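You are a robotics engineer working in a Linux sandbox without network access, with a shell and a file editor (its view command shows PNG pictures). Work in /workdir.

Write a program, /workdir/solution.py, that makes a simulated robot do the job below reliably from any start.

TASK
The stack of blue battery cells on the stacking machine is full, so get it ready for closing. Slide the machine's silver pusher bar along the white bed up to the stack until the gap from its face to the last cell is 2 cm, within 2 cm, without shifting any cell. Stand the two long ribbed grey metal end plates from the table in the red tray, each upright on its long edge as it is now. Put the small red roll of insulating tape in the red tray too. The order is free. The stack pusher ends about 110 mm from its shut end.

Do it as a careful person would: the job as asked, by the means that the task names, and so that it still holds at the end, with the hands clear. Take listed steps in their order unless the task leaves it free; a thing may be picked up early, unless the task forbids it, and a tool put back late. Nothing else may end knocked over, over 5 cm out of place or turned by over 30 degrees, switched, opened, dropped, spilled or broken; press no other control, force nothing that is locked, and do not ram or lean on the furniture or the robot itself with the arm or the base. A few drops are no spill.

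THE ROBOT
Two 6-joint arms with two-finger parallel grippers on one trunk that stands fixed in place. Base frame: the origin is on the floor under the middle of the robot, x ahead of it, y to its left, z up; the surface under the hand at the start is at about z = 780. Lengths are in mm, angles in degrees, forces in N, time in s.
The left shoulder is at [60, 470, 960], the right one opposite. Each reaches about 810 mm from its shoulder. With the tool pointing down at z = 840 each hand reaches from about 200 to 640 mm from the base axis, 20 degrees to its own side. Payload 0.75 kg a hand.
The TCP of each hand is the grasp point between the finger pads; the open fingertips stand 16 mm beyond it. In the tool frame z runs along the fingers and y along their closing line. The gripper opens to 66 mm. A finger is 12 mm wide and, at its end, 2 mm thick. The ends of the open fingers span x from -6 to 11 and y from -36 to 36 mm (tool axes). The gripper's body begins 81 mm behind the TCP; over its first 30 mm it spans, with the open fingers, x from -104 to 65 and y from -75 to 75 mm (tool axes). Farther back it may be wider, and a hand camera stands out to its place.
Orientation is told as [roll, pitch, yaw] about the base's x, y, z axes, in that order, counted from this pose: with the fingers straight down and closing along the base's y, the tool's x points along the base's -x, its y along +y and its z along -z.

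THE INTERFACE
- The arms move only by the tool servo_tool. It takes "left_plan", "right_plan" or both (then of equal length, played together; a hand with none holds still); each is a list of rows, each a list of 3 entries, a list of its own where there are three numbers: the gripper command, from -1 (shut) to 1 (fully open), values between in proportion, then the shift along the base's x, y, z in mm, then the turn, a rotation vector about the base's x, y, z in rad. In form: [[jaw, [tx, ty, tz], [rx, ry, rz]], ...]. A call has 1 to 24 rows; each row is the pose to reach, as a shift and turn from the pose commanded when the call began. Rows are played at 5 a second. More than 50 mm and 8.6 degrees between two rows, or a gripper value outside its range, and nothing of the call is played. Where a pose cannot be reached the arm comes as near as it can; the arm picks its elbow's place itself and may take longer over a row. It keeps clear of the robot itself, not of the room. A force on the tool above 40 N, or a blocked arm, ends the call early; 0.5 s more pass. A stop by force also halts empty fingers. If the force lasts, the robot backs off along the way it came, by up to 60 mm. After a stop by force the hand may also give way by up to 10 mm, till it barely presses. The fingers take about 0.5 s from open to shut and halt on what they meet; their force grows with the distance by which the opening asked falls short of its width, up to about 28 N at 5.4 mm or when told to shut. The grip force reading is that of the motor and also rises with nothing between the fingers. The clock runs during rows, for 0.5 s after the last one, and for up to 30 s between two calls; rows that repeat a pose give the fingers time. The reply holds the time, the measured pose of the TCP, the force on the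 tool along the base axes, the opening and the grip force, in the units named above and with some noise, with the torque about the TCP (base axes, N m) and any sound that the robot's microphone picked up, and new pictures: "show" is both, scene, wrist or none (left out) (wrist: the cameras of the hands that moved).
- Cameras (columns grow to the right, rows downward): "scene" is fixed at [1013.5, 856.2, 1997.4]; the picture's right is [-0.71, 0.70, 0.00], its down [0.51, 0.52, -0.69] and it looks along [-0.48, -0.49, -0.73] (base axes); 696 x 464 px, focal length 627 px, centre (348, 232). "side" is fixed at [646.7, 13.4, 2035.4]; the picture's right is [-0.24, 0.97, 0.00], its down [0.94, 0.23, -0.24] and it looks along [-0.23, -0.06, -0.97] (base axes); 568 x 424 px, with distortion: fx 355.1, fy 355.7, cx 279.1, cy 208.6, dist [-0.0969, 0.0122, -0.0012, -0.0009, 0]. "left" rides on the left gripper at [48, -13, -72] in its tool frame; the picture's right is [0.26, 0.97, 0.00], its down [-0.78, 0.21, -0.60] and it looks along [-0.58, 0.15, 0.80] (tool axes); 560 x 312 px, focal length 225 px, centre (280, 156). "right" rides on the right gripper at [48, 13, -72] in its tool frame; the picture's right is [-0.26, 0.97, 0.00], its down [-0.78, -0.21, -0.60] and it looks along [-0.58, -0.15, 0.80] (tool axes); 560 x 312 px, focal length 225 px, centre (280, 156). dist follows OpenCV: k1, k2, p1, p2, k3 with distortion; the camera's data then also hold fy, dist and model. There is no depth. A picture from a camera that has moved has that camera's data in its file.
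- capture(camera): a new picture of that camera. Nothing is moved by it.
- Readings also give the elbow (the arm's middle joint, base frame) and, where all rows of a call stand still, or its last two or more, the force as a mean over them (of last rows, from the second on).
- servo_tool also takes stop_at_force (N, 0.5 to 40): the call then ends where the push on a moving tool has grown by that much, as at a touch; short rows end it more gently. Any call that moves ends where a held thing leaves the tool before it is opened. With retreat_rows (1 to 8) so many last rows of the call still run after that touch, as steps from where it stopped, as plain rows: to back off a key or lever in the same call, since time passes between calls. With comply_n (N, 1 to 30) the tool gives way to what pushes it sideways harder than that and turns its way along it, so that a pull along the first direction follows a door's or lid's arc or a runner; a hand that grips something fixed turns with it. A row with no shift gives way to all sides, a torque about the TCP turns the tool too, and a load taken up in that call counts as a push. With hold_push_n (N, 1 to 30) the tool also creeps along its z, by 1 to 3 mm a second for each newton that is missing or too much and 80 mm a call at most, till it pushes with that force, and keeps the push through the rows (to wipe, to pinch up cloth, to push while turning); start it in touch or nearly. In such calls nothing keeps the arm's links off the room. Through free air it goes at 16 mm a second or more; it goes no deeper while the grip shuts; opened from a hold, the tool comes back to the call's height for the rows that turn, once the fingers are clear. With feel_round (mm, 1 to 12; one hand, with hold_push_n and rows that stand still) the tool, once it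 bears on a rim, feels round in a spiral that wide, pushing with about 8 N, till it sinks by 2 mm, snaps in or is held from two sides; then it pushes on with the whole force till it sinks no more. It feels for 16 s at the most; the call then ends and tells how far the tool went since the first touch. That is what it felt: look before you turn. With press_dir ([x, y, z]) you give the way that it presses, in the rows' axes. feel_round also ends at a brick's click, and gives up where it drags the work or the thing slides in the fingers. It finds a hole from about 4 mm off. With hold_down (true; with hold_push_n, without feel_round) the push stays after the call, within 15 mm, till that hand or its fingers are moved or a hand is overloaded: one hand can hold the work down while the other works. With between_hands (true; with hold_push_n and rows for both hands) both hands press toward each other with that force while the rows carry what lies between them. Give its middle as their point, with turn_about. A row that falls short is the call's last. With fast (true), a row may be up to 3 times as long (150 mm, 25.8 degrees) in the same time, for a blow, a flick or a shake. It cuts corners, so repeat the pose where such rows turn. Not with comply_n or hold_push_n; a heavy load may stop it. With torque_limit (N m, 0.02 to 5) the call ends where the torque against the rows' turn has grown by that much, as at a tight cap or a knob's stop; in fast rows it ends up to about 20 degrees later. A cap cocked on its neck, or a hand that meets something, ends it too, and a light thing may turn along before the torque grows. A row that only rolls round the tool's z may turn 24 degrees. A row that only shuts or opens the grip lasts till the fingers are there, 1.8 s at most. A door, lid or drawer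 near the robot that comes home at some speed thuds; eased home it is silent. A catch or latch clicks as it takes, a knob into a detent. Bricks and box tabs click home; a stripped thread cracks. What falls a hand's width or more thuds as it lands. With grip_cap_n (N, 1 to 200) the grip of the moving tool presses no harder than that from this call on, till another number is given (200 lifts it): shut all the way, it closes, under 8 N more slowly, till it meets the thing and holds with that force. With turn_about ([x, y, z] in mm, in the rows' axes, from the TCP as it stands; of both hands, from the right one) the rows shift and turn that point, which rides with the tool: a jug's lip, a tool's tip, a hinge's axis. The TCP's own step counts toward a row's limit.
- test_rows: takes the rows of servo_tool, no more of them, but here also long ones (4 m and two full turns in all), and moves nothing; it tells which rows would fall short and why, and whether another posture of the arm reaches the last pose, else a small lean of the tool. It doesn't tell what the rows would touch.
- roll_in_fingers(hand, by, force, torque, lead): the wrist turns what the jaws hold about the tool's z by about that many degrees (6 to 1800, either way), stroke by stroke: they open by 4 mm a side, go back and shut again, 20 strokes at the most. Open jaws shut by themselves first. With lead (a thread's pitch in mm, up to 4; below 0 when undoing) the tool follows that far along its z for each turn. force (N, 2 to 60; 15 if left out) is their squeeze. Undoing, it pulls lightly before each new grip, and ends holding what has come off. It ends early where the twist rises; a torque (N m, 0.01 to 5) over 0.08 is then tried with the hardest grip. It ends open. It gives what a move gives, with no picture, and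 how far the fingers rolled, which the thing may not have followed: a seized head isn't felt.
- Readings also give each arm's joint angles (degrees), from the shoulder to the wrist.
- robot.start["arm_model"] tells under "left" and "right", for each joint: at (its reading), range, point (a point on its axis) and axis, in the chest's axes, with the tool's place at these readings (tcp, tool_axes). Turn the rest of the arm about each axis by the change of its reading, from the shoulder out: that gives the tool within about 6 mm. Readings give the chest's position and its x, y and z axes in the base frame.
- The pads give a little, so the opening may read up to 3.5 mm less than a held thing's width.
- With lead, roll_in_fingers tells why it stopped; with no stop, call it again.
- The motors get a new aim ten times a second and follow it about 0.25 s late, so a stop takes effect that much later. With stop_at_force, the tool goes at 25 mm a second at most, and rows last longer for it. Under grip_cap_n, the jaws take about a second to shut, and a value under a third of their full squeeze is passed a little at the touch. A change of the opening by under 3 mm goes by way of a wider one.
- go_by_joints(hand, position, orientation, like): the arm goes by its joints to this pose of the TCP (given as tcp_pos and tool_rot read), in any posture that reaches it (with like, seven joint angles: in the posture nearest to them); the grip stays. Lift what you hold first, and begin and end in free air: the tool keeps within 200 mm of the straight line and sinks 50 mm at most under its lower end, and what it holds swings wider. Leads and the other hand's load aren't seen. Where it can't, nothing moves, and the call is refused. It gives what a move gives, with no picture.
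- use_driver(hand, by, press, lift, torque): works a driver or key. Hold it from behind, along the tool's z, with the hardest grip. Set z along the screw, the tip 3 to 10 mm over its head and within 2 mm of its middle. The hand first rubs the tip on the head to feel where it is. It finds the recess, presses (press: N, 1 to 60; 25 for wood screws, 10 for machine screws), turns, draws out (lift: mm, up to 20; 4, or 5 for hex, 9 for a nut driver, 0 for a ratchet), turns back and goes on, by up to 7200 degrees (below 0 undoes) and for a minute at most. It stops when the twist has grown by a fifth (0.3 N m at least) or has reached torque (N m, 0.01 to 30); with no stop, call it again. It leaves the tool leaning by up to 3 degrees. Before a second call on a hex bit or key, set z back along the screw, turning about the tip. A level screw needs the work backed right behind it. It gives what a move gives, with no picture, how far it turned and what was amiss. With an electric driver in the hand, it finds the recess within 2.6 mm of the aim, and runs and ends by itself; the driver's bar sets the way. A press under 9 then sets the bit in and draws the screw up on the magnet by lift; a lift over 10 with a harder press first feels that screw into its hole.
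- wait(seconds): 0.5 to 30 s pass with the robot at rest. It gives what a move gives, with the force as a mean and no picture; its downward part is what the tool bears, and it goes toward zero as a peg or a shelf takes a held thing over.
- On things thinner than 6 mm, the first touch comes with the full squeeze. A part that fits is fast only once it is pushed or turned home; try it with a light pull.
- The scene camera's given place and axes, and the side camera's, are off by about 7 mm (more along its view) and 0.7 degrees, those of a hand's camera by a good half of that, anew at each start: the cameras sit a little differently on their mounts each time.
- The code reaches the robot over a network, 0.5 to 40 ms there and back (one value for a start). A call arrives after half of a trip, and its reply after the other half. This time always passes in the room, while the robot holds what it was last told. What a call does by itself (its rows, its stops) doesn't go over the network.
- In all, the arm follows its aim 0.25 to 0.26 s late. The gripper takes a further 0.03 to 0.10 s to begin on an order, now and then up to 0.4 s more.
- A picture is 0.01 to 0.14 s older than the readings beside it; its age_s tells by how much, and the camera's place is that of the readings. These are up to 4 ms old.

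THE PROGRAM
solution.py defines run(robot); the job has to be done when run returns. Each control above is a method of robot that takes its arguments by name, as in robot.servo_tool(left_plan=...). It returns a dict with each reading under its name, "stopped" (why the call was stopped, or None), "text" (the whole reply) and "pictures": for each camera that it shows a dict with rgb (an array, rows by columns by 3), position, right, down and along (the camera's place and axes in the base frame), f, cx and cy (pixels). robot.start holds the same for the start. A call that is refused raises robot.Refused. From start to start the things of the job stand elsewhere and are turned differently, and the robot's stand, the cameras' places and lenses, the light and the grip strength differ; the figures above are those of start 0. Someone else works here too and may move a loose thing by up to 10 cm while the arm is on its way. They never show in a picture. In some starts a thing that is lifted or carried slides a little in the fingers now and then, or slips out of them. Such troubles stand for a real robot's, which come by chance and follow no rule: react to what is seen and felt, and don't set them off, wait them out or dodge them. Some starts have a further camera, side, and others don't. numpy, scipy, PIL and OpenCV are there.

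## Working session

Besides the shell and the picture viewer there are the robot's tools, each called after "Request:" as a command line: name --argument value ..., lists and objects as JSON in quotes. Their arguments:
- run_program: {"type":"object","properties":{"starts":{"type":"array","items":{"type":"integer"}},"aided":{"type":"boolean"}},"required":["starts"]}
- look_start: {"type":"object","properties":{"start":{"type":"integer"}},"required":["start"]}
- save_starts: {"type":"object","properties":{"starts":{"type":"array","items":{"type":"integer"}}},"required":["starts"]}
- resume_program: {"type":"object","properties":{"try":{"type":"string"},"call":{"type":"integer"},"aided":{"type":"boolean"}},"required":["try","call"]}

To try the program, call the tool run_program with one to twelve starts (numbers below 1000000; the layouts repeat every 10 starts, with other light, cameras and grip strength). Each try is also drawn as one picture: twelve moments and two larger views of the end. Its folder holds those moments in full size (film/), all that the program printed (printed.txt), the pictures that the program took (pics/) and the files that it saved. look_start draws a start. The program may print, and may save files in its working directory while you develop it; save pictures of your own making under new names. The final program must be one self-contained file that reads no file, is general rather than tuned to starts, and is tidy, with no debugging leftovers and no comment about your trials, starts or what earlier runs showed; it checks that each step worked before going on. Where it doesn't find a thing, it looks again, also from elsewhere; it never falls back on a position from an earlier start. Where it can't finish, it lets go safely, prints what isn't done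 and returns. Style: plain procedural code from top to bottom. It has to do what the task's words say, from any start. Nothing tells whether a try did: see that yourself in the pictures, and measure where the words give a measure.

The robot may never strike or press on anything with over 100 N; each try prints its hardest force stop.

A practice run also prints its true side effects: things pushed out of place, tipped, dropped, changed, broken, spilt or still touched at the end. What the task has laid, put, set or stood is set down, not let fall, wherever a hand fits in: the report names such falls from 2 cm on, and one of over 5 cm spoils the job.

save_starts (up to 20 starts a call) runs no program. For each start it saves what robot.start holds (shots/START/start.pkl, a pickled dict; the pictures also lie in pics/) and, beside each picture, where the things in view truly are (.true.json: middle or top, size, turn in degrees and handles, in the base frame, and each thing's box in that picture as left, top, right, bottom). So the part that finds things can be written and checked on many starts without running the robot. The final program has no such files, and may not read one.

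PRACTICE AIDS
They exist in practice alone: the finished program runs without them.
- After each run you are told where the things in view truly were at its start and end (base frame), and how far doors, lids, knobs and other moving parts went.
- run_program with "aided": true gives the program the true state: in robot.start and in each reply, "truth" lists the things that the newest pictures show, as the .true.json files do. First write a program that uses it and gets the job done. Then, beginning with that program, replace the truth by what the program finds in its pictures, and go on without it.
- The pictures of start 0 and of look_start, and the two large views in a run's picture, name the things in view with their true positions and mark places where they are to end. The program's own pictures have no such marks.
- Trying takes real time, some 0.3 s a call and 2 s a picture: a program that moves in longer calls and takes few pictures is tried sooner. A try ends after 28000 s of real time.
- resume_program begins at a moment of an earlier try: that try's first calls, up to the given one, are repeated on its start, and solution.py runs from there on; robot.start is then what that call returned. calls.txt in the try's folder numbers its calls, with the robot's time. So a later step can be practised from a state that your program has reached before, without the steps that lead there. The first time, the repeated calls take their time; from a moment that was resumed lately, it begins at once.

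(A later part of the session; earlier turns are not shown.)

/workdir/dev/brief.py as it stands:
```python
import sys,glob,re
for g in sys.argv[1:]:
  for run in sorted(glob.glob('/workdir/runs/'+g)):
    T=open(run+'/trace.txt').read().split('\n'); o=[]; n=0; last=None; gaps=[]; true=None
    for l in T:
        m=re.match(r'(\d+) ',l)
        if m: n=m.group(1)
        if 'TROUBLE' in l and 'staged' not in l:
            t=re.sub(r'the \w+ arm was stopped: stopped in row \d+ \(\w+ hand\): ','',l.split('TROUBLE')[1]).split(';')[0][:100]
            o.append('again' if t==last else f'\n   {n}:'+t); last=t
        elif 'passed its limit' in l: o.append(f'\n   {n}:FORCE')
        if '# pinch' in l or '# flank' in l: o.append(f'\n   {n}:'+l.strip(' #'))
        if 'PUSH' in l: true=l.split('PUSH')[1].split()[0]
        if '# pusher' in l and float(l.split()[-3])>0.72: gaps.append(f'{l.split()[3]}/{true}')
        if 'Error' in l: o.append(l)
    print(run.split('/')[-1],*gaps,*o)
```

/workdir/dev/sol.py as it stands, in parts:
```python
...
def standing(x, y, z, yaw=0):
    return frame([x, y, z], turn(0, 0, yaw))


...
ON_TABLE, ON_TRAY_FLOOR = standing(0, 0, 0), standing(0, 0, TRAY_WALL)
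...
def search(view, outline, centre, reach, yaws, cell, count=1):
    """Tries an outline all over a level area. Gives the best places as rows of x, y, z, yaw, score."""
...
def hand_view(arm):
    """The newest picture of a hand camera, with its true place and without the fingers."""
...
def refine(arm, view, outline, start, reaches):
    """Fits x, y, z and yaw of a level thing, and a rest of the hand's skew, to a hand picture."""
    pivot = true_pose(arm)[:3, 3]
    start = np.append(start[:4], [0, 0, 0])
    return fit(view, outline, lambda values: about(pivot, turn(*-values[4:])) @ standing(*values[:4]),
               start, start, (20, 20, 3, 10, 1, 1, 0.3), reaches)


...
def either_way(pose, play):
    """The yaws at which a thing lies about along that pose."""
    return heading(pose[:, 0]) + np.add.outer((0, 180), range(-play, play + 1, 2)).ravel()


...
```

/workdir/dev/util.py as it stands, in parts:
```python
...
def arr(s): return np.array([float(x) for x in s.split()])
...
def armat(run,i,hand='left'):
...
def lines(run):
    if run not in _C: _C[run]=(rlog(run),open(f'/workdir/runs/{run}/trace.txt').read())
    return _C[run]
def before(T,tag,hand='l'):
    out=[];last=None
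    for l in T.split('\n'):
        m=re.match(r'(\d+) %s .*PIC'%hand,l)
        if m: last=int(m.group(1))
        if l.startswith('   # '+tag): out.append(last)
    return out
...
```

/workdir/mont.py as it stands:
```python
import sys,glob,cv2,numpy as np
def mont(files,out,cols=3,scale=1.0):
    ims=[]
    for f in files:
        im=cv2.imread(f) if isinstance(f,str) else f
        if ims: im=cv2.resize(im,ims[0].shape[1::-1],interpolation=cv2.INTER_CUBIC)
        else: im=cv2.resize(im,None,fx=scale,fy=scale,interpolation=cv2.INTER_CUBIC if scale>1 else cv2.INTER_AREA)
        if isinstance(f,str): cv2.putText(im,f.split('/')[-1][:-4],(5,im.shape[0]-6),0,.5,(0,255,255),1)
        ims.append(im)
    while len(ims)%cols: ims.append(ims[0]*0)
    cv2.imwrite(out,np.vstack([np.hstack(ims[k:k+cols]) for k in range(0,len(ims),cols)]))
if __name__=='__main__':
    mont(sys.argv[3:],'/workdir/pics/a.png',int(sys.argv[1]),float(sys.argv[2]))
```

Request:
run_program --starts '[1100,1101,1102,1103,1104,1105,1106,1107,1108,1109,1112,1113]' --aided false

```text
start 1100: the program ran to its end; ended at 264 s after 240 calls; force stops 0; side effects: none; picture: runs/031_start1100/film.png
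truly, at the start (base frame, mm): stack pusher middle [788.0, 301.0, 899.0], slid to -150.0 (shut 90.0, open -500.0); ribbed end plate middle [274.0, 424.0, 816.0], turned 6.0 degrees; reject tray middle [395.0, 106.0, 805.0], turned 172.0 degrees; ribbed end plate middle [353.0, 400.0, 816.0], turned 0.0 degrees; insulating tape middle [390.0, -147.0, 789.0], turned 17.0 degrees; busbar middle [425.0, 563.0, 787.0], turned -87.0 degrees; busbar middle [473.0, 563.0, 787.0], turned -91.0 degrees; stack press button middle [560.0, -485.0, 832.0], slid to -0.0 (shut 0.0, open 5.0); pusher back button middle [560.0, -430.0, 832.0], slid to -0.0 (shut 0.0, open 5.0); cell call button middle [560.0, -540.0, 832.0], slid to -0.0 (shut 0.0, open 5.0); busbar middle [425.0, 619.0, 787.0], turned -93.0 degrees; busbar tray middle [450.0, 620.0, 790.0], turned -90.0 degrees; clamp switch middle [560.0, -608.0, 838.0], turned to -45.0 degrees (shut -45.0, open 45.0); busbar middle [473.0, 619.0, 787.0], turned -94.0 degrees
truly, at the end (base frame, mm): stack pusher middle [788.0, 172.0, 899.0], slid to -21.0 (shut 90.0, open -500.0); ribbed end plate middle [402.0, 164.0, 820.0], turned 79.0 degrees; reject tray middle [394.0, 104.0, 805.0], turned 172.0 degrees; ribbed end plate middle [392.0, 111.0, 820.0], turned 79.0 degrees; insulating tape middle [289.0, 69.0, 793.0], turned 43.0 degrees; busbar middle [425.0, 563.0, 787.0], turned -87.0 degrees; pusher back button middle [560.0, -430.0, 832.0], slid to -0.0 (shut 0.0, open 5.0); busbar middle [473.0, 563.0, 787.0], turned -91.0 degrees; stack press button middle [560.0, -485.0, 832.0], slid to -0.0 (shut 0.0, open 5.0); busbar middle [425.0, 619.0, 787.0], turned -93.0 degrees; cell call button middle [560.0, -540.0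, 832.0], slid to -0.0 (shut 0.0, open 5.0); busbar tray middle [450.0, 620.0, 790.0], turned -90.0 degrees; busbar middle [473.0, 619.0, 787.0], turned -94.0 degrees; clamp switch middle [560.0, -608.0, 838.0], turned to -45.0 degrees (shut -45.0, open 45.0); busbar middle [425.0, 675.0, 787.0], turned -94.0 degrees; busbar middle [473.0, 675.0, 787.0], turned -89.0 degrees
truly, parts that move: stack pusher slides from 90 (shut) to -500 (open) mm: -150 at the start, -150 to -21 on the way, -21 at the end; stack press button slides from 0 (shut) to 5 (open) mm: -0 at the start, -0 to -0 on the way, -0 at the end; pusher back button slides from 0 (shut) to 5 (open) mm: -0 at the start, -0 to -0 on the way, -0 at the end; cell call button slides from 0 (shut) to 5 (open) mm: -0 at the start, -0 to -0 on the way, -0 at the end; clamp switch turns from -45 (shut) to 45 (open) degrees: -45 at the start, -45 to -45 on the way, -45 at the end; middle cupboard right door turns from 0 (shut) to 110 (open) degrees: 0 at the start, 0 to 0 on the way, 0 at the end; middle cupboard left door turns from 0 (shut) to 110 (open) degrees: 0 at the start, 0 to 0 on the way, 0 at the end; hold-down clamp slides from 0 (shut) to 10 (open) mm: -0 at the start, -0 to -0 on the way, -0 at the end

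start 1101: the program ran to its end; ended at 255 s after 229 calls; force stops 0; side effects: none; picture: runs/031_start1101/film.png
truly, at the start (base frame, mm): stack pusher middle [788.0, 301.0, 899.0], slid to -150.0 (shut 90.0, open -500.0); ribbed end plate middle [283.0, 400.0, 816.0], turned 0.0 degrees; reject tray middle [345.0, 70.0, 805.0], turned -90.0 degrees; ribbed end plate middle [353.0, 400.0, 816.0], turned 0.0 degrees; insulating tape middle [364.0, -160.0, 789.0], turned -127.0 degrees; stack press button middle [560.0, -485.0, 832.0], slid to -0.0 (shut 0.0, open 5.0); pusher back button middle [560.0, -430.0, 832.0], slid to -0.0 (shut 0.0, open 5.0); cell call button middle [560.0, -540.0, 832.0], slid to -0.0 (shut 0.0, open 5.0); clamp switch middle [560.0, -608.0, 838.0], turned to -45.0 degrees (shut -45.0, open 45.0)
truly, at the end (base frame, mm): stack pusher middle [788.0, 172.0, 899.0], slid to -21.2 (shut 90.0, open -500.0); ribbed end plate middle [277.0, 72.0, 820.0], turned -1.0 degrees; reject tray middle [345.0, 70.0, 805.0], turned -90.0 degrees; ribbed end plate middle [334.0, 70.0, 820.0], turned -1.0 degrees; insulating tape middle [397.0, 18.0, 793.0], turned -177.0 degrees; busbar middle [425.0, 563.0, 787.0], turned -87.0 degrees; pusher back button middle [560.0, -430.0, 832.0], slid to -0.0 (shut 0.0, open 5.0); busbar middle [473.0, 563.0, 787.0], turned -91.0 degrees; stack press button middle [560.0, -485.0, 832.0], slid to -0.0 (shut 0.0, open 5.0); busbar middle [425.0, 619.0, 787.0], turned -93.0 degrees; cell call button middle [560.0, -540.0, 832.0], slid to -0.0 (shut 0.0, open 5.0); busbar tray middle [450.0, 620.0, 790.0], turned -90.0 degrees; busbar middle [473.0, 619.0, 787.0], turned -94.0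 degrees; clamp switch middle [560.0, -608.0, 838.0], turned to -45.0 degrees (shut -45.0, open 45.0); busbar middle [425.0, 675.0, 787.0], turned -94.0 degrees; busbar middle [473.0, 675.0, 787.0], turned -89.0 degrees
truly, parts that move: stack pusher slides from 90 (shut) to -500 (open) mm: -150 at the start, -150 to -21.2 on the way, -21.2 at the end; stack press button slides from 0 (shut) to 5 (open) mm: -0 at the start, -0 to -0 on the way, -0 at the end; pusher back button slides from 0 (shut) to 5 (open) mm: -0 at the start, -0 to -0 on the way, -0 at the end; cell call button slides from 0 (shut) to 5 (open) mm: -0 at the start, -0 to -0 on the way, -0 at the end; clamp switch turns from -45 (shut) to 45 (open) degrees: -45 at the start, -45 to -45 on the way, -45 at the end; hold-down clamp slides from 0 (shut) to 10 (open) mm: -0 at the start, -0 to -0 on the way, -0 at the end

start 1102: the program ran to its end; ended at 249 s after 223 calls; force stops 0; side effects: none; picture: runs/031_start1102/film.png
truly, at the start (base frame, mm): stack pusher middle [788.0, 301.0, 899.0], slid to -150.0 (shut 90.0, open -500.0); ribbed end plate middle [283.0, 400.0, 816.0], turned 0.0 degrees; reject tray middle [345.0, 70.0, 805.0], turned -90.0 degrees; ribbed end plate middle [336.0, 416.0, 816.0], turned 174.0 degrees; insulating tape middle [355.0, -207.0, 789.0], turned 117.0 degrees; busbar middle [425.0, 563.0, 787.0], turned -87.0 degrees; busbar middle [473.0, 563.0, 787.0], turned -91.0 degrees; stack press button middle [560.0, -485.0, 832.0], slid to -0.0 (shut 0.0, open 5.0); pusher back button middle [560.0, -430.0, 832.0], slid to -0.0 (shut 0.0, open 5.0); busbar middle [425.0, 619.0, 787.0], turned -93.0 degrees; cell call button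 middle [560.0, -540.0, 832.0], slid to -0.0 (shut 0.0, open 5.0); busbar tray middle [450.0, 620.0, 790.0], turned -90.0 degrees; clamp switch middle [560.0, -608.0, 838.0], turned to -45.0 degrees (shut -45.0, open 45.0); busbar middle [473.0, 619.0, 787.0], turned -94.0 degrees
truly, at the end (base frame, mm): stack pusher middle [788.0, 170.0, 899.0], slid to -18.5 (shut 90.0, open -500.0); ribbed end plate middle [274.0, 69.0, 820.0], turned -1.0 degrees; reject tray middle [345.0, 70.0, 805.0], turned -90.0 degrees; ribbed end plate middle [333.0, 67.0, 820.0], turned 179.0 degrees; insulating tape middle [400.0, -31.0, 793.0], turned 160.0 degrees; busbar middle [425.0, 563.0, 787.0], turned -87.0 degrees; pusher back button middle [560.0, -430.0, 832.0], slid to -0.0 (shut 0.0, open 5.0); busbar middle [473.0, 563.0, 787.0], turned -91.0 degrees; stack press button middle [560.0, -485.0, 832.0], slid to -0.0 (shut 0.0, open 5.0); busbar middle [425.0, 619.0, 787.0], turned -93.0 degrees; cell call button middle [560.0, -540.0, 832.0], slid to -0.0 (shut 0.0, open 5.0); busbar tray middle [450.0, 620.0, 790.0], turned -90.0 degrees; busbar middle [473.0, 619.0, 787.0], turned -94.0 degrees; clamp switch middle [560.0, -608.0, 838.0], turned to -45.0 degrees (shut -45.0, open 45.0); busbar middle [425.0, 675.0, 787.0], turned -94.0 degrees; busbar middle [473.0, 675.0, 787.0], turned -89.0 degrees
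truly, parts that move: stack pusher slides from 90 (shut) to -500 (open) mm: -150 at the start, -150 to -18.5 on the way, -18.5 at the end; stack press button slides from 0 (shut) to 5 (open) mm: -0 at the start, -0 to -0 on the way, -0 at the end; pusher back button slides from 0 (shut) to 5 (open) mm: -0 at the start, -0 to -0 on the way, -0 at the end; cell call button slides from 0 (shut) to 5 (open) mm: -0 at the start, -0 to -0 on the way, -0 at the end; clamp switch turns from -45 (shut) to 45 (open) degrees: -45 at the start, -45 to -45 on the way, -45 at the end; hold-down clamp slides from 0 (shut) to 10 (open) mm: -0 at the start, -0 to -0 on the way, -0 at the end

start 1103: the program ran to its end; ended at 286 s after 248 calls; force stops 0; side effects: none; picture: runs/031_start1103/film.png
truly, at the start (base frame, mm): stack pusher middle [788.0, 301.0, 899.0], slid to -150.0 (shut 90.0, open -500.0); ribbed end plate middle [283.0, 400.0, 816.0], turned 0.0 degrees; reject tray middle [393.0, 94.0, 805.0], turned -171.0 degrees; ribbed end plate middle [441.0, 383.0, 816.0], turned -140.0 degrees; insulating tape middle [361.0, -123.0, 789.0], turned -130.0 degrees; stack press button middle [560.0, -485.0, 832.0], slid to -0.0 (shut 0.0, open 5.0); pusher back button middle [560.0, -430.0, 832.0], slid to -0.0 (shut 0.0, open 5.0); cell call button middle [560.0, -540.0, 832.0], slid to -0.0 (shut 0.0, open 5.0); clamp switch middle [560.0, -608.0, 838.0], turned to -45.0 degrees (shut -45.0, open 45.0)
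truly, at the end (base frame, mm): stack pusher middle [788.0, 169.0, 899.0], slid to -18.1 (shut 90.0, open -500.0); ribbed end plate middle [379.0, 163.0, 820.0], turned 98.0 degrees; reject tray middle [393.0, 94.0, 805.0], turned -172.0 degrees; ribbed end plate middle [387.0, 106.0, 820.0], turned -82.0 degrees; insulating tape middle [300.0, 32.0, 793.0], turned -83.0 degrees; busbar middle [425.0, 563.0, 787.0], turned -87.0 degrees; pusher back button middle [560.0, -430.0, 832.0], slid to -0.0 (shut 0.0, open 5.0); stack press button middle [560.0, -485.0, 832.0], slid to -0.0 (shut 0.0, open 5.0); cell call button middle [560.0, -540.0, 832.0], slid to -0.0 (shut 0.0, open 5.0); busbar middle [473.0, 563.0, 787.0], turned -91.0 degrees; busbar middle [425.0, 619.0, 787.0], turned -93.0 degrees; busbar tray middle [450.0, 620.0, 790.0], turned -90.0 degrees; clamp switch middle [560.0, -608.0, 838.0], turned to -45.0 degrees (shut -45.0, open 45.0); busbar middle [473.0, 619.0, 787.0], turned -94.0 degrees; busbar middle [425.0, 675.0, 787.0], turned -94.0 degrees; busbar middle [473.0, 675.0, 787.0], turned -89.0 degrees
truly, parts that move: stack pusher slides from 90 (shut) to -500 (open) mm: -150 at the start, -150 to -18.1 on the way, -18.1 at the end; stack press button slides from 0 (shut) to 5 (open) mm: -0 at the start, -0 to -0 on the way, -0 at the end; pusher back button slides from 0 (shut) to 5 (open) mm: -0 at the start, -0 to -0 on the way, -0 at the end; cell call button slides from 0 (shut) to 5 (open) mm: -0 at the start, -0 to -0 on the way, -0 at the end; clamp switch turns from -45 (shut) to 45 (open) degrees: -45 at the start, -45 to -45 on the way, -45 at the end; middle cupboard left door turns from 0 (shut) to 110 (open) degrees: 0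 at the start, 0 to 0 on the way, 0 at the end; hold-down clamp slides from 0 (shut) to 10 (open) mm: -0 at the start, -0 to -0 on the way, -0 at the end

start 1104: the program ran to its end; ended at 266 s after 235 calls; force stops 0; side effects: none; picture: runs/031_start1104/film.png
truly, at the start (base frame, mm): stack pusher middle [788.0, 351.0, 899.0], slid to -150.0 (shut 90.0, open -500.0); ribbed end plate middle [311.0, 429.0, 816.0], turned -7.0 degrees; reject tray middle [412.0, 111.0, 805.0], turned -7.0 degrees; ribbed end plate middle [383.0, 394.0, 816.0], turned 5.0 degrees; insulating tape middle [337.0, -216.0, 789.0], turned 175.0 degrees; main switch middle [325.0, -757.0, 852.0], turned to 0.0 degrees (shut -90.0, open 0.0); cell call button middle [560.0, -490.0, 832.0], slid to -0.0 (shut 0.0, open 5.0); stack press button middle [560.0, -435.0, 832.0], slid to -0.0 (shut 0.0, open 5.0); clamp switch middle [560.0, -558.0, 838.0], turned to -45.0 degrees (shut -45.0, open 45.0); pusher back button middle [560.0, -380.0, 832.0], slid to -0.0 (shut 0.0, open 5.0); busbar middle [425.0, 613.0, 787.0], turned -87.0 degrees; busbar middle [473.0, 613.0, 787.0], turned -91.0 degrees
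truly, at the end (base frame, mm): stack pusher middle [788.0, 223.0, 899.0], slid to -22.3 (shut 90.0, open -500.0); ribbed end plate middle [420.0, 183.0, 820.0], turned 83.0 degrees; reject tray middle [412.0, 112.0, 805.0], turned -7.0 degrees; ribbed end plate middle [414.0, 126.0, 820.0], turned 83.0 degrees; insulating tape middle [350.0, 71.0, 793.0], turned -154.0 degrees; stack press button middle [560.0, -435.0, 832.0], slid to -0.0 (shut 0.0, open 5.0); cell call button middle [560.0, -490.0, 832.0], slid to -0.0 (shut 0.0, open 5.0); pusher back button middle [560.0, -380.0, 832.0], slid to -0.0 (shut 0.0, open 5.0); busbar middle [425.0, 613.0, 787.0], turned -87.0 degrees; clamp switch middle [560.0, -558.0, 838.0], turned to -45.0 degrees (shut -45.0, open 45.0); main switch middle [325.0, -757.0, 852.0], turned to 0.0 degrees (shut -90.0, open 0.0); busbar middle [473.0, 613.0, 787.0], turned -91.0 degrees; busbar middle [425.0, 669.0, 787.0], turned -93.0 degrees; busbar tray middle [450.0, 670.0, 790.0], turned -90.0 degrees; busbar middle [473.0, 669.0, 787.0], turned -94.0 degrees
truly, parts that move: stack pusher slides from 90 (shut) to -500 (open) mm: -150 at the start, -150.1 to -22.3 on the way, -22.3 at the end; main switch turns from -90 (shut) to 0 (open) degrees: 0 at the start, 0 to 0 on the way, 0 at the end; cell call button slides from 0 (shut) to 5 (open) mm: -0 at the start, -0 to -0 on the way, -0 at the end; stack press button slides from 0 (shut) to 5 (open) mm: -0 at the start, -0 to -0 on the way, -0 at the end; clamp switch turns from -45 (shut) to 45 (open) degrees: -45 at the start, -45 to -45 on the way, -45 at the end; pusher back button slides from 0 (shut) to 5 (open) mm: -0 at the start, -0 to -0 on the way, -0 at the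 end; middle cupboard right door turns from 0 (shut) to 110 (open) degrees: 0 at the start, 0 to 0 on the way, 0 at the end; middle cupboard left door turns from 0 (shut) to 110 (open) degrees: 0 at the start, 0 to 0 on the way, 0 at the end

start 1105: the program ran to its end; ended at 339 s after 302 calls; force stops 0; side effects: none; picture: runs/031_start1105/film.png
truly, at the start (base frame, mm): stack pusher middle [788.0, 351.0, 899.0], slid to -150.0 (shut 90.0, open -500.0); ribbed end plate middle [283.0, 450.0, 816.0], turned 0.0 degrees; reject tray middle [417.0, 54.0, 805.0], turned -5.0 degrees; ribbed end plate middle [353.0, 450.0, 816.0], turned 0.0 degrees; insulating tape middle [331.0, -140.0, 789.0], turned -1.0 degrees; cell call button middle [560.0, -490.0, 832.0], slid to -0.0 (shut 0.0, open 5.0); stack press button middle [560.0, -435.0, 832.0], slid to -0.0 (shut 0.0, open 5.0); main switch middle [325.0, -757.0, 852.0], turned to 0.0 degrees (shut -90.0, open 0.0); clamp switch middle [560.0, -558.0, 838.0], turned to -45.0 degrees (shut -45.0, open 45.0); pusher back button middle [560.0, -380.0, 832.0], slid to -0.0 (shut 0.0, open 5.0)
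truly, at the end (base frame, mm): stack pusher middle [788.0, 220.0, 899.0], slid to -19.3 (shut 90.0, open -500.0); ribbed end plate middle [424.0, 119.0, 820.0], turned 86.0 degrees; reject tray middle [417.0, 53.0, 805.0], turned -5.0 degrees; ribbed end plate middle [420.0, 63.0, 820.0], turned 86.0 degrees; insulating tape middle [313.0, 9.0, 793.0], turned 40.0 degrees; stack press button middle [560.0, -435.0, 832.0], slid to -0.0 (shut 0.0, open 5.0); pusher back button middle [560.0, -380.0, 832.0], slid to -0.0 (shut 0.0, open 5.0); cell call button middle [560.0, -490.0, 832.0], slid to -0.0 (shut 0.0, open 5.0); busbar middle [425.0, 613.0, 787.0], turned -87.0 degrees; clamp switch middle [560.0, -558.0, 838.0], turned to -45.0 degrees (shut -45.0, open 45.0); main switch middle [325.0, -757.0, 852.0], turned to 0.0 degrees (shut -90.0, open 0.0); busbar middle [473.0, 613.0, 787.0], turned -91.0 degrees; busbar middle [425.0, 669.0, 787.0], turned -93.0 degrees; busbar tray middle [450.0, 670.0, 790.0], turned -90.0 degrees; busbar middle [473.0, 669.0, 787.0], turned -94.0 degrees
truly, parts that move: stack pusher slides from 90 (shut) to -500 (open) mm: -150 at the start, -150.2 to -19.3 on the way, -19.3 at the end; cell call button slides from 0 (shut) to 5 (open) mm: -0 at the start, -0 to -0 on the way, -0 at the end; stack press button slides from 0 (shut) to 5 (open) mm: -0 at the start, -0 to -0 on the way, -0 at the end; main switch turns from -90 (shut) to 0 (open) degrees: 0 at the start, 0 to 0 on the way, 0 at the end; clamp switch turns from -45 (shut) to 45 (open) degrees: -45 at the start, -45 to -45 on the way, -45 at the end; pusher back button slides from 0 (shut) to 5 (open) mm: -0 at the start, -0 to -0 on the way, -0 at the end

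start 1106: the program ran to its end; ended at 243 s after 223 calls; force stops 0; side effects: none; picture: runs/031_start1106/film.png
truly, at the start (base frame, mm): stack pusher middle [788.0, 301.0, 899.0], slid to -150.0 (shut 90.0, open -500.0); ribbed end plate middle [274.0, 456.0, 816.0], turned -4.0 degrees; reject tray middle [371.0, 45.0, 805.0], turned 173.0 degrees; ribbed end plate middle [353.0, 410.0, 816.0], turned 1.0 degrees; insulating tape middle [333.0, -157.0, 789.0], turned 129.0 degrees; stack press button middle [560.0, -485.0, 832.0], slid to -0.0 (shut 0.0, open 5.0); pusher back button middle [560.0, -430.0, 832.0], slid to -0.0 (shut 0.0, open 5.0); cell call button middle [560.0, -540.0, 832.0], slid to -0.0 (shut 0.0, open 5.0); clamp switch middle [560.0, -608.0, 838.0], turned to -45.0 degrees (shut -45.0, open 45.0)
truly, at the end (base frame, mm): stack pusher middle [788.0, 169.0, 899.0], slid to -18.3 (shut 90.0, open -500.0); ribbed end plate middle [378.0, 111.0, 820.0], turned 81.0 degrees; reject tray middle [371.0, 45.0, 805.0], turned 173.0 degrees; ribbed end plate middle [370.0, 55.0, 820.0], turned 81.0 degrees; insulating tape middle [264.0, 3.0, 793.0], turned 164.0 degrees; busbar middle [425.0, 563.0, 787.0], turned -87.0 degrees; pusher back button middle [560.0, -430.0, 832.0], slid to -0.0 (shut 0.0, open 5.0); stack press button middle [560.0, -485.0, 832.0], slid to -0.0 (shut 0.0, open 5.0); busbar middle [473.0, 563.0, 787.0], turned -91.0 degrees; busbar middle [425.0, 619.0, 787.0], turned -93.0 degrees; cell call button middle [560.0, -540.0, 832.0], slid to -0.0 (shut 0.0, open 5.0); busbar tray middle [450.0, 620.0, 790.0], turned -90.0 degrees; busbar middle [473.0, 619.0, 787.0], turned -94.0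 degrees; clamp switch middle [560.0, -608.0, 838.0], turned to -45.0 degrees (shut -45.0, open 45.0); busbar middle [425.0, 675.0, 787.0], turned -94.0 degrees; busbar middle [473.0, 675.0, 787.0], turned -89.0 degrees
truly, parts that move: stack pusher slides from 90 (shut) to -500 (open) mm: -150 at the start, -150 to -18.3 on the way, -18.3 at the end; stack press button slides from 0 (shut) to 5 (open) mm: -0 at the start, -0 to -0 on the way, -0 at the end; pusher back button slides from 0 (shut) to 5 (open) mm: -0 at the start, -0 to -0 on the way, -0 at the end; cell call button slides from 0 (shut) to 5 (open) mm: -0 at the start, -0 to -0 on the way, -0 at the end; clamp switch turns from -45 (shut) to 45 (open) degrees: -45 at the start, -45 to -45 on the way, -45 at the end; hold-down clamp slides from 0 (shut) to 10 (open) mm: -0 at the start, -0 to -0 on the way, -0 at the end

start 1107: the program ran to its end; ended at 260 s after 233 calls; force stops 0; side effects: none; picture: runs/031_start1107/film.png
truly, at the start (base frame, mm): stack pusher middle [788.0, 301.0, 899.0], slid to -150.0 (shut 90.0, open -500.0); ribbed end plate middle [283.0, 400.0, 816.0], turned 0.0 degrees; reject tray middle [400.0, 52.0, 805.0], turned 165.0 degrees; ribbed end plate middle [353.0, 400.0, 816.0], turned 0.0 degrees; insulating tape middle [287.0, -191.0, 789.0], turned 50.0 degrees; stack press button middle [560.0, -485.0, 832.0], slid to -0.0 (shut 0.0, open 5.0); pusher back button middle [560.0, -430.0, 832.0], slid to -0.0 (shut 0.0, open 5.0); cell call button middle [560.0, -540.0, 832.0], slid to -0.0 (shut 0.0, open 5.0); clamp switch middle [560.0, -608.0, 838.0], turned to -45.0 degrees (shut -45.0, open 45.0)
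truly, at the end (base frame, mm): stack pusher middle [788.0, 170.0, 899.0], slid to -19.3 (shut 90.0, open -500.0); ribbed end plate middle [415.0, 119.0, 820.0], turned 76.0 degrees; reject tray middle [400.0, 51.0, 805.0], turned 165.0 degrees; ribbed end plate middle [402.0, 62.0, 820.0], turned 76.0 degrees; insulating tape middle [337.0, 14.0, 793.0], turned 72.0 degrees; busbar middle [425.0, 563.0, 787.0], turned -87.0 degrees; pusher back button middle [560.0, -430.0, 832.0], slid to -0.0 (shut 0.0, open 5.0); busbar middle [473.0, 563.0, 787.0], turned -91.0 degrees; stack press button middle [560.0, -485.0, 832.0], slid to -0.0 (shut 0.0, open 5.0); busbar middle [425.0, 619.0, 787.0], turned -93.0 degrees; cell call button middle [560.0, -540.0, 832.0], slid to -0.0 (shut 0.0, open 5.0); busbar tray middle [450.0, 620.0, 790.0], turned -90.0 degrees; busbar middle [473.0, 619.0, 787.0], turned -94.0 degrees; clamp switch middle [560.0, -608.0, 838.0], turned to -45.0 degrees (shut -45.0, open 45.0); busbar middle [425.0, 675.0, 787.0], turned -94.0 degrees; busbar middle [473.0, 675.0, 787.0], turned -89.0 degrees
truly, parts that move: stack pusher slides from 90 (shut) to -500 (open) mm: -150 at the start, -150.5 to -19.3 on the way, -19.3 at the end; stack press button slides from 0 (shut) to 5 (open) mm: -0 at the start, -0 to -0 on the way, -0 at the end; pusher back button slides from 0 (shut) to 5 (open) mm: -0 at the start, -0 to -0 on the way, -0 at the end; cell call button slides from 0 (shut) to 5 (open) mm: -0 at the start, -0 to -0 on the way, -0 at the end; clamp switch turns from -45 (shut) to 45 (open) degrees: -45 at the start, -45 to -45 on the way, -45 at the end; hold-down clamp slides from 0 (shut) to 10 (open) mm: -0 at the start, -0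 to -0 on the way, -0 at the end

start 1108: the program ran to its end; ended at 264 s after 234 calls; force stops 0; side effects: none; picture: runs/031_start1108/film.png
truly, at the start (base frame, mm): stack pusher middle [788.0, 301.0, 899.0], slid to -150.0 (shut 90.0, open -500.0); ribbed end plate middle [274.0, 424.0, 816.0], turned 8.0 degrees; reject tray middle [387.0, 65.0, 805.0], turned -156.0 degrees; ribbed end plate middle [353.0, 400.0, 816.0], turned 0.0 degrees; insulating tape middle [265.0, -142.0, 789.0], turned 1.0 degrees; stack press button middle [560.0, -485.0, 832.0], slid to -0.0 (shut 0.0, open 5.0); pusher back button middle [560.0, -430.0, 832.0], slid to -0.0 (shut 0.0, open 5.0); cell call button middle [560.0, -540.0, 832.0], slid to -0.0 (shut 0.0, open 5.0); clamp switch middle [560.0, -608.0, 838.0], turned to -45.0 degrees (shut -45.0, open 45.0)
truly, at the end (base frame, mm): stack pusher middle [788.0, 167.0, 899.0], slid to -16.1 (shut 90.0, open -500.0); ribbed end plate middle [361.0, 124.0, 820.0], turned -65.0 degrees; reject tray middle [387.0, 66.0, 805.0], turned -157.0 degrees; ribbed end plate middle [382.0, 72.0, 820.0], turned -65.0 degrees; insulating tape middle [313.0, -22.0, 793.0], turned -29.0 degrees; busbar middle [425.0, 563.0, 787.0], turned -87.0 degrees; pusher back button middle [560.0, -430.0, 832.0], slid to -0.0 (shut 0.0, open 5.0); stack press button middle [560.0, -485.0, 832.0], slid to -0.0 (shut 0.0, open 5.0); busbar middle [473.0, 563.0, 787.0], turned -91.0 degrees; busbar middle [425.0, 619.0, 787.0], turned -93.0 degrees; cell call button middle [560.0, -540.0, 832.0], slid to -0.0 (shut 0.0, open 5.0); busbar tray middle [450.0, 620.0, 790.0], turned -90.0 degrees; busbar middle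 [473.0, 619.0, 787.0], turned -94.0 degrees; clamp switch middle [560.0, -608.0, 838.0], turned to -45.0 degrees (shut -45.0, open 45.0); busbar middle [425.0, 675.0, 787.0], turned -94.0 degrees; busbar middle [473.0, 675.0, 787.0], turned -89.0 degrees
truly, parts that move: stack pusher slides from 90 (shut) to -500 (open) mm: -150 at the start, -150.2 to -16.1 on the way, -16.1 at the end; stack press button slides from 0 (shut) to 5 (open) mm: -0 at the start, -0 to -0 on the way, -0 at the end; pusher back button slides from 0 (shut) to 5 (open) mm: -0 at the start, -0 to -0 on the way, -0 at the end; cell call button slides from 0 (shut) to 5 (open) mm: -0 at the start, -0 to -0 on the way, -0 at the end; clamp switch turns from -45 (shut) to 45 (open) degrees: -45 at the start, -45 to -45 on the way, -45 at the end; middle cupboard right door turns from 0 (shut) to 110 (open) degrees: 0 at the start, 0 to 0 on the way, 0 at the end; middle cupboard left door turns from 0 (shut) to 110 (open) degrees: 0 at the start, 0 to 0 on the way, 0 at the end; main switch turns from -90 (shut) to 0 (open) degrees: 0 at the start, 0 to 0 on the way, 0 at the end

start 1109: the program ran to its end; ended at 252 s after 229 calls; force stops 0; side effects: none; picture: runs/031_start1109/film.png
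truly, at the start (base frame, mm): stack pusher middle [788.0, 301.0, 899.0], slid to -150.0 (shut 90.0, open -500.0); ribbed end plate middle [274.0, 387.0, 816.0], turned -177.0 degrees; reject tray middle [404.0, 22.0, 805.0], turned 19.0 degrees; ribbed end plate middle [354.0, 354.0, 816.0], turned -11.0 degrees; insulating tape middle [367.0, -217.0, 789.0], turned 77.0 degrees; stack press button middle [560.0, -485.0, 832.0], slid to -0.0 (shut 0.0, open 5.0); pusher back button middle [560.0, -430.0, 832.0], slid to -0.0 (shut 0.0, open 5.0); cell call button middle [560.0, -540.0, 832.0], slid to -0.0 (shut 0.0, open 5.0); clamp switch middle [560.0, -608.0, 838.0], turned to -45.0 degrees (shut -45.0, open 45.0)
truly, at the end (base frame, mm): stack pusher middle [788.0, 173.0, 899.0], slid to -21.5 (shut 90.0, open -500.0); ribbed end plate middle [383.0, 81.0, 820.0], turned 108.0 degrees; reject tray middle [404.0, 22.0, 805.0], turned 19.0 degrees; ribbed end plate middle [400.0, 29.0, 820.0], turned -72.0 degrees; insulating tape middle [326.0, -59.0, 793.0], turned 66.0 degrees; busbar middle [425.0, 563.0, 787.0], turned -87.0 degrees; pusher back button middle [560.0, -430.0, 832.0], slid to -0.0 (shut 0.0, open 5.0); stack press button middle [560.0, -485.0, 832.0], slid to -0.0 (shut 0.0, open 5.0); busbar middle [473.0, 563.0, 787.0], turned -91.0 degrees; busbar middle [425.0, 619.0, 787.0], turned -93.0 degrees; cell call button middle [560.0, -540.0, 832.0], slid to -0.0 (shut 0.0, open 5.0); busbar tray middle [450.0, 620.0, 790.0], turned -90.0 degrees; busbar middle [473.0, 619.0, 787.0], turned -94.0 degrees; clamp switch middle [560.0, -608.0, 838.0], turned to -45.0 degrees (shut -45.0, open 45.0); busbar middle [425.0, 675.0, 787.0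], turned -94.0 degrees; busbar middle [473.0, 675.0, 787.0], turned -89.0 degrees
truly, parts that move: stack pusher slides from 90 (shut) to -500 (open) mm: -150 at the start, -150 to -21.5 on the way, -21.5 at the end; stack press button slides from 0 (shut) to 5 (open) mm: -0 at the start, -0 to -0 on the way, -0 at the end; pusher back button slides from 0 (shut) to 5 (open) mm: -0 at the start, -0 to -0 on the way, -0 at the end; cell call button slides from 0 (shut) to 5 (open) mm: -0 at the start, -0 to -0 on the way, -0 at the end; clamp switch turns from -45 (shut) to 45 (open) degrees: -45 at the start, -45 to -45 on the way, -45 at the end; middle cupboard left door turns from 0 (shut) to 110 (open) degrees: 0 at the start, 0 to 0 on the way, 0 at the end; hold-down clamp slides from 0 (shut) to 10 (open) mm: -0 at the start, -0 to -0 on the way, -0 at the end

start 1112: the program ran to its end; ended at 250 s after 226 calls; force stops 0; side effects: none; picture: runs/031_start1112/film.png
truly, at the start (base frame, mm): stack pusher middle [788.0, 301.0, 899.0], slid to -150.0 (shut 90.0, open -500.0); ribbed end plate middle [283.0, 400.0, 816.0], turned 0.0 degrees; reject tray middle [345.0, 70.0, 805.0], turned -90.0 degrees; ribbed end plate middle [336.0, 416.0, 816.0], turned 174.0 degrees; insulating tape middle [355.0, -207.0, 789.0], turned 117.0 degrees; busbar middle [425.0, 563.0, 787.0], turned -87.0 degrees; busbar middle [473.0, 563.0, 787.0], turned -91.0 degrees; stack press button middle [560.0, -485.0, 832.0], slid to -0.0 (shut 0.0, open 5.0); pusher back button middle [560.0, -430.0, 832.0], slid to -0.0 (shut 0.0, open 5.0); cell call button middle [560.0, -540.0, 832.0], slid to -0.0 (shut 0.0, open 5.0); busbar middle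 [425.0, 619.0, 787.0], turned -93.0 degrees; busbar tray middle [450.0, 620.0, 790.0], turned -90.0 degrees; clamp switch middle [560.0, -608.0, 838.0], turned to -45.0 degrees (shut -45.0, open 45.0); busbar middle [473.0, 619.0, 787.0], turned -94.0 degrees
truly, at the end (base frame, mm): stack pusher middle [788.0, 170.0, 899.0], slid to -19.3 (shut 90.0, open -500.0); ribbed end plate middle [278.0, 66.0, 820.0], turned 0.0 degrees; reject tray middle [345.0, 70.0, 805.0], turned -90.0 degrees; ribbed end plate middle [334.0, 68.0, 820.0], turned 180.0 degrees; insulating tape middle [399.0, -30.0, 793.0], turned 159.0 degrees; busbar middle [425.0, 563.0, 787.0], turned -87.0 degrees; pusher back button middle [560.0, -430.0, 832.0], slid to -0.0 (shut 0.0, open 5.0); stack press button middle [560.0, -485.0, 832.0], slid to -0.0 (shut 0.0, open 5.0); busbar middle [473.0, 563.0, 787.0], turned -91.0 degrees; busbar middle [425.0, 619.0, 787.0], turned -93.0 degrees; cell call button middle [560.0, -540.0, 832.0], slid to -0.0 (shut 0.0, open 5.0); busbar tray middle [450.0, 620.0, 790.0], turned -90.0 degrees; busbar middle [473.0, 619.0, 787.0], turned -94.0 degrees; clamp switch middle [560.0, -608.0, 838.0], turned to -45.0 degrees (shut -45.0, open 45.0); busbar middle [425.0, 675.0, 787.0], turned -94.0 degrees; busbar middle [473.0, 675.0, 787.0], turned -89.0 degrees
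truly, parts that move: stack pusher slides from 90 (shut) to -500 (open) mm: -150 at the start, -150 to -19.3 on the way, -19.3 at the end; stack press button slides from 0 (shut) to 5 (open) mm: -0 at the start, -0 to -0 on the way, -0 at the end; pusher back button slides from 0 (shut) to 5 (open) mm: -0 at the start, -0 to -0 on the way, -0 at the end; cell call button slides from 0 (shut) to 5 (open) mm: -0 at the start, -0 to -0 on the way, -0 at the end; clamp switch turns from -45 (shut) to 45 (open) degrees: -45 at the start, -45 to -45 on the way, -45 at the end; hold-down clamp slides from 0 (shut) to 10 (open) mm: -0 at the start, -0 to -0 on the way, -0 at the end

start 1113: the program ran to its end; ended at 247 s after 226 calls; force stops 0; side effects: none; picture: runs/031_start1113/film.png
truly, at the start (base frame, mm): stack pusher middle [788.0, 301.0, 899.0], slid to -150.0 (shut 90.0, open -500.0); ribbed end plate middle [283.0, 400.0, 816.0], turned 0.0 degrees; reject tray middle [393.0, 94.0, 805.0], turned -171.0 degrees; ribbed end plate middle [441.0, 383.0, 816.0], turned -140.0 degrees; insulating tape middle [361.0, -123.0, 789.0], turned -130.0 degrees; stack press button middle [560.0, -485.0, 832.0], slid to -0.0 (shut 0.0, open 5.0); pusher back button middle [560.0, -430.0, 832.0], slid to -0.0 (shut 0.0, open 5.0); cell call button middle [560.0, -540.0, 832.0], slid to -0.0 (shut 0.0, open 5.0); clamp switch middle [560.0, -608.0, 838.0], turned to -45.0 degrees (shut -45.0, open 45.0)
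truly, at the end (base frame, mm): stack pusher middle [788.0, 172.0, 899.0], slid to -20.6 (shut 90.0, open -500.0); ribbed end plate middle [380.0, 162.0, 820.0], turned 98.0 degrees; reject tray middle [393.0, 94.0, 805.0], turned -172.0 degrees; ribbed end plate middle [389.0, 104.0, 820.0], turned -82.0 degrees; insulating tape middle [299.0, 32.0, 793.0], turned -160.0 degrees; busbar middle [425.0, 563.0, 787.0], turned -87.0 degrees; pusher back button middle [560.0, -430.0, 832.0], slid to -0.0 (shut 0.0, open 5.0); stack press button middle [560.0, -485.0, 832.0], slid to -0.0 (shut 0.0, open 5.0); busbar middle [473.0, 563.0, 787.0], turned -91.0 degrees; busbar middle [425.0, 619.0, 787.0], turned -93.0 degrees; cell call button middle [560.0, -540.0, 832.0], slid to -0.0 (shut 0.0, open 5.0); busbar tray middle [450.0, 620.0, 790.0], turned -90.0 degrees; busbar middle [473.0, 619.0, 787.0], turned -94.0 degrees; clamp switch middle [560.0, -608.0, 838.0], turned to -45.0 degrees (shut -45.0, open 45.0); busbar middle [425.0, 675.0, 787.0], turned -94.0 degrees; busbar middle [473.0, 675.0, 787.0], turned -89.0 degrees
truly, parts that move: stack pusher slides from 90 (shut) to -500 (open) mm: -150 at the start, -150 to -20.6 on the way, -20.6 at the end; stack press button slides from 0 (shut) to 5 (open) mm: -0 at the start, -0 to -0 on the way, -0 at the end; pusher back button slides from 0 (shut) to 5 (open) mm: -0 at the start, -0 to -0 on the way, -0 at the end; cell call button slides from 0 (shut) to 5 (open) mm: -0 at the start, -0 to -0 on the way, -0 at the end; clamp switch turns from -45 (shut) to 45 (open) degrees: -45 at the start, -45 to -45 on the way, -45 at the end; middle cupboard left door turns from 0 (shut) to 110 (open) degrees: 0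 at the start, 0 to 0 on the way, 0 at the end; hold-down clamp slides from 0 (shut) to 10 (open) mm: -0 at the start, -0 to -0 on the way, -0 at the end
```

```bash
cd /workdir/dev; python3 brief.py '031_*' | sed 's/\/None//g'; cat ../runs/031_*/printed.txt
```

```text
031_start1100 149.2 77.8 20.6 
   12: stow_tape the tape has moved
031_start1101 148.9 75.2 20.7
031_start1102 151.9 80.3 21.7
031_start1103 152.4 84.0 82.9 19.1 
   215: close_pusher the held thing left the tool
031_start1104 151.0 77.1 22.0
031_start1105 152.1 81.9 23.3
031_start1106 150.2 73.9 18.0
031_start1107 151.3 85.8 22.2
031_start1108 152.1 86.8 17.0
031_start1109 148.9 79.2 23.1
031_start1112 150.1 80.0 17.9
031_start1113 151.8 79.8 19.3
```

```bash
cd /workdir/dev; n=$(grep -n 'TROUBLE' ../runs/031_start1103/trace.txt | head -1 | cut -d: -f1); sed -n "$((n-14)),$((n+2))p" ../runs/031_start1103/trace.txt | cut -c1-200; echo; grep -n 'lean\|stowed\|calibrate\|tape way' ../runs/031_start1105/trace.txt | cut -c1-120
```

```text
202 l t224 d[189 109 -70.0] p[665.5 236.9 1017.9] r[-7.1 -46.5 8.5] F[-17   9  -2] o66.0
203 l t225 d[19 1 -16.0] p[686.3 239.5 1003.2] r[-7.1 -47.1 8.9] F[-20  10  -2] o66.0
204 l t226 d[-2 -1 -17.0] p[686.2 239.3 991.0] r[-7.3 -47.5 9.4] F[ 4 -2  6] o66.0
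205 l t227 d[-2 -1 -20.0] p[683.5 238 973.1] r[-7.5 -47.6 9.6] F[ 4 -1  6] o66.0
206 l t228 d[1 0 -18.0] p[684.2 237.8 954.5] r[-7.4 -47.6 9.5] F[ 3 -1  6] o66.0
207 l t233 d[0 0 0] p[682.2 236.1 949.1] r[-7.7 -46.9 9.6] F[-18   9   0] o5.0
208 l t234 d[0 0 0] p[682.7 235.8 949.6] r[-7.6 -47.1 9.3] F[-11   6   0] o11.0
209 l t235 d[-5 -12 0] p[680.8 232.5 949.3] r[-7 -47 8.6] F[-3  5  2] o11.8
210 l t236 d[-5 -12 0] p[681 231.7 948.7] r[-6.4 -47.3 7.7] F[-10  12   0] o12.2
211 l t237 d[-5 -12 0] p[680.3 231.2 948.3] r[-6 -47.5 7.6] F[ 6 10  3] o13.2
212 l t238 d[-5 -12 0] p[680.8 233.4 948.7] r[-5.4 -47.5 7.3] F[ 5 -2  3] o14.3 !stopped in row 2 (left hand): the held thing left the tool; the commanded pose is now the measured one
213 l t238 d[0 0 0] p[680.4 232.2 948.5] r[-5.6 -47.3 7.1] F[-12   7  -4] o11.1
214 l t240 d[0 0 0] p[681.1 232.7 949.0] r[-5.7 -47.6 7.3] F[ 8 -5  3] o15.0
215 l t242 d[-15 0 80.0] p[668.3 230.3 1008.5] r[-4.1 -45.9 5.8] F[ 2 -1 -7] o15.0
   # TROUBLE close_pusher the left arm was stopped: stopped in row 2 (left hand): the held thing left the tool; the commanded pose is now the measured one
216 l t244 d[-226 -133 66.0] p[443.4 94.6 1088.3] r[-3 -22.1 -8.5] F[-2  2 -9] o65.9
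217 l t245 d[0 0 0] p[442.5 94.3 1088.6] r[-3.1 -21.9 -8.5] F[-2  2 -8] o65.9 PIC

9:   # calibrate right [413.5 57.9 779.0 175.1 -1.6 -0.92 -0.47] 0.97 0.83 8
23:   # tape way 1 0 39.00
73:   # calibrate right [412.4 57.0 779.3 175.1 -1.6 -0.91 -0.54] 0.99 0.83 9
81:   # calibrate left [421.5 57.8 778.2 175.1 -2.5 1.9 1.1] 0.97 0.89 12
84:   # stowed 0
128:   # lean -1.02 -2.68 [-0.61 10.5 64.3]
140:   # lean -0.81 -0.19 [-2.5 11.1 34.1]
152:   # lean -0.84 1.41 [0.58 8.7 5.7]
166:   # calibrate left [422.1 58.0 779.3 175.1 -2.4 1.8 1.1] 0.97 0.90 6
171:   # stowed [5.5 10.4 3.4] 0
222:   # lean -0.94 -3.51 [-2.8 68.6 63.2]
230:   # lean -0.28 -0.61 [-0.86 67.0 32.2]
242:   # lean -0.89 0.78 [0.33 68.3 5.2]
253:   # calibrate left [421.7 56.5 778.3 175.1 -2.8 2.0 0.85] 0.87 0.90 14
257:   # stowed [6.4 11.1 3.2] 0
315:   # lean -0.52 -0.44 [0.28 69.3 65.1]
323:   # lean -0.15 -0.62 [-0.79 69.2 31.9]
333:   # lean -0.99 1.60 [-0.65 66.3 6.2]
345:   # calibrate left [421.6 56.1 778.3 175.1 -2.9 2.0 0.87] 0.96 0.90 8
350:   # stowed [6.1 11.1 3.3] [5.6 68.0 3.4] 0
```

```bash
cd /workdir/dev; sed -n '249,275p' ../runs/031_start1105/trace.txt | cut -c1-140; cat > t46.py <<'EOF'
from util import *
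run='031_start1105'
L,T=lines(run); ks=before(T,'calibrate left'); print(ks)
ims=[]
for i in ks[2:]:
    a=armat(run,i); view=hand_view(a); seen=arr(re.findall(r'scene tray \[(.*?)\]',T)[0]); tray=standing(*seen+a['scene_offset'])
    outline = functools.partial(plate_outline, posture=ON_TRAY_FLOOR)
    im=cv2.resize(np.ascontiguousarray(view['rgb'][...,::-1]),None,fx=2,fy=2)
    for found in search(view, outline, [*tray[:2,3], a["table"]], 100, either_way(tray,30), 2, 14)[:7]:
        v,m,s=refine(a, view, outline, found, (3, 2, 2)); print(found[:4],round(found[4],2),v[:4],round(m,2),round(s,2))
    ims.append(im)
mont(ims,'/workdir/pics/a.png',1,1)
EOF
python3 t46.py
```

```text
175 l t180 d[-6 3 14.0] p[426.8 127.3 897.6] r[7.5 2.8 -5.6] F[-1  1 -8] o41.8
176 l t182 d[-157 -116 105.0] p[272.4 7.7 1024.3] r[3.2 -1.7 -6.0] F[-11  24  -9] o65.7
177 l t183 d[0 0 0] p[272.1 7.1 1025.0] r[3.2 -1.7 -6.0] F[-10  25 -11] o65.7 PIC
178 capture {'camera': 'scene'}
   # calibrate left [421.7 56.5 778.3 175.1 -2.8 2.0 0.85] 0.87 0.90 14
179 capture {'camera': 'scene'}
   # tape [317.7 12.5 782.3 0.00 0.96] [318.1 13.0 782.0 0.00 0.02 -0.09 -0.00] 1.00 1.00
   # plate? [425.7 66.5 778.3 -4.9 0.72] [429.0 66.9 777.4 -4.1 0.18 -0.54 -0.00] 0.99 1.00 0.00
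   # stowed [6.4 11.1 3.2] 0
180 l t188 d[28 461 65.0] p[302 462.2 1089.5] r[-2.9 22.8 -91.4] F[11 -6  7] o65.7
181 l t188 d[0 0 0] p[301.7 463.5 1089.1] r[-2.9 23 -91.5] F[ 9 -5  4] o65.7 PIC
182 l t193 d[38 -87 -0] p[338.8 382 1092.7] r[3.2 20.8 -1.2] F[-14   3  -9] o65.7
183 l t194 d[0 0 0] p[339 381.8 1092.8] r[3.1 20.8 -1.2] F[-12   3  -7] o65.7 PIC
184 l t198 d[44 60 0] p[386.3 439 1084.9] r[-2.1 23.6 -71.5] F[14 -6  4] o65.7
185 l t198 d[0 0 0] p[386.4 439.5 1085.0] r[-2.1 23.7 -71.6] F[12 -4  4] o65.7 PIC
186 l t202 d[-64 80 0] p[325.5 521.6 1087.7] r[2.2 22.8 -1.3] F[17  2  5] o65.7
187 l t203 d[0 0 0] p[325.1 521.8 1087.7] r[1.9 22.9 -1.2] F[14  1  4] o65.7 PIC
188 l t206 d[9 -265 0] p[328.1 259.4 1090.2] r[2.8 21.3 -30.5] F[-13  10  -9] o65.7
189 l t207 d[0 0 0] p[327.8 258 1090.2] r[2.8 21.3 -30.6] F[-13  11  -9] o65.7 PIC
   # plate? [434.0 122.0 778.3 358.0 0.61] [431.9 123.2 778.5 357.3 -0.01 0.31 0.00] 1.00 0.68 0.00
190 l t210 d[104 -134 -157.0] p[429.9 126.3 932.3] r[3.8 -0.10 -3.6] F[-15  15  -2] o65.7
191 l t211 d[0 0 -45.0] p[433.3 122 891.4] r[3.2 -1.1 -3.6] F[ 3 -2  5] o39.8
192 l t212 d[0 0 0] p[433.5 122.1 890.7] r[3.2 -1.1 -3.6] F[ 3 -2  6] o39.8 PIC
   # plate? [431.9 126.2 778.3 -4.7 0.65] [430.5 126.1 782.1 -4.9 -0.13 -0.39 0.00] 0.94 0.68 0.00
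193 l t213 d[-1 4 -11.0] p[430.9 124.5 879.3] r[3.4 -0.70 -5.8] F[ 3 -5  5] o39.8
194 l t214 d[2 1 -10.0] p[432.2 125.8 871.6] r[3.2 -0.80 -5.9] F[ 2 -3  6] o39.8
195 l t214 d[0 0 -12.0] p[431.4 126.6 859.4] r[3.2 -0.80 -6.0] F[ 2 -3  6] o39.8
[54, 115, 177, 246]
[425.7  66.5 778.4 355. ] 0.72 [429.   66.9 777.6 355.9] 0.99 1.0
[475.7  62.5 778.4 177. ] 0.54 [479.3  62.8 777.9 176. ] 0.65 1.0
[411.7  42.5 778.4 175. ] 0.51 [411.4  42.8 778.6 175.5] 0.51 1.0
[385.7  44.5 778.4 355. ] 0.5 [383.8  45.6 778.7 355.5] 0.35 1.0
[471.7  36.5 778.4 175. ] 0.48 [470.   38.1 778.6 175.5] 0.49 1.0
[369.7  44.5 778.4 175. ] 0.48 [370.6  45.7 778.8 175.6] 0.45 1.0
[437.7  40.5 778.4 175. ] 0.47 [439.6  40.1 778.9 175.5] 0.49 1.0
[425.7  66.5 778.5 355. ] 0.7 [428.7  67.  777.9 355.9] 0.99 1.0
[475.7  62.5 778.5 177. ] 0.54 [482.4  63.7 777.6 176.2] 0.67 1.0
[393.7  44.5 778.5 355. ] 0.51 [390.3  44.7 779.1 355.5] 0.35 1.0
[421.7  42.5 778.5 355. ] 0.49 [420.1  43.  778.5 355.8] 0.37 1.0
[471.7  36.5 778.5 175. ] 0.48 [473.7  39.  778.3 175.8] 0.48 1.0
[361.7  46.5 778.5 357. ] 0.47 [367.9  47.2 778.5 356. ] 0.36 0.99
[435.7  40.5 778.5 175. ] 0.47 [437.4  41.3 778.7 175.7] 0.46 1.0
```

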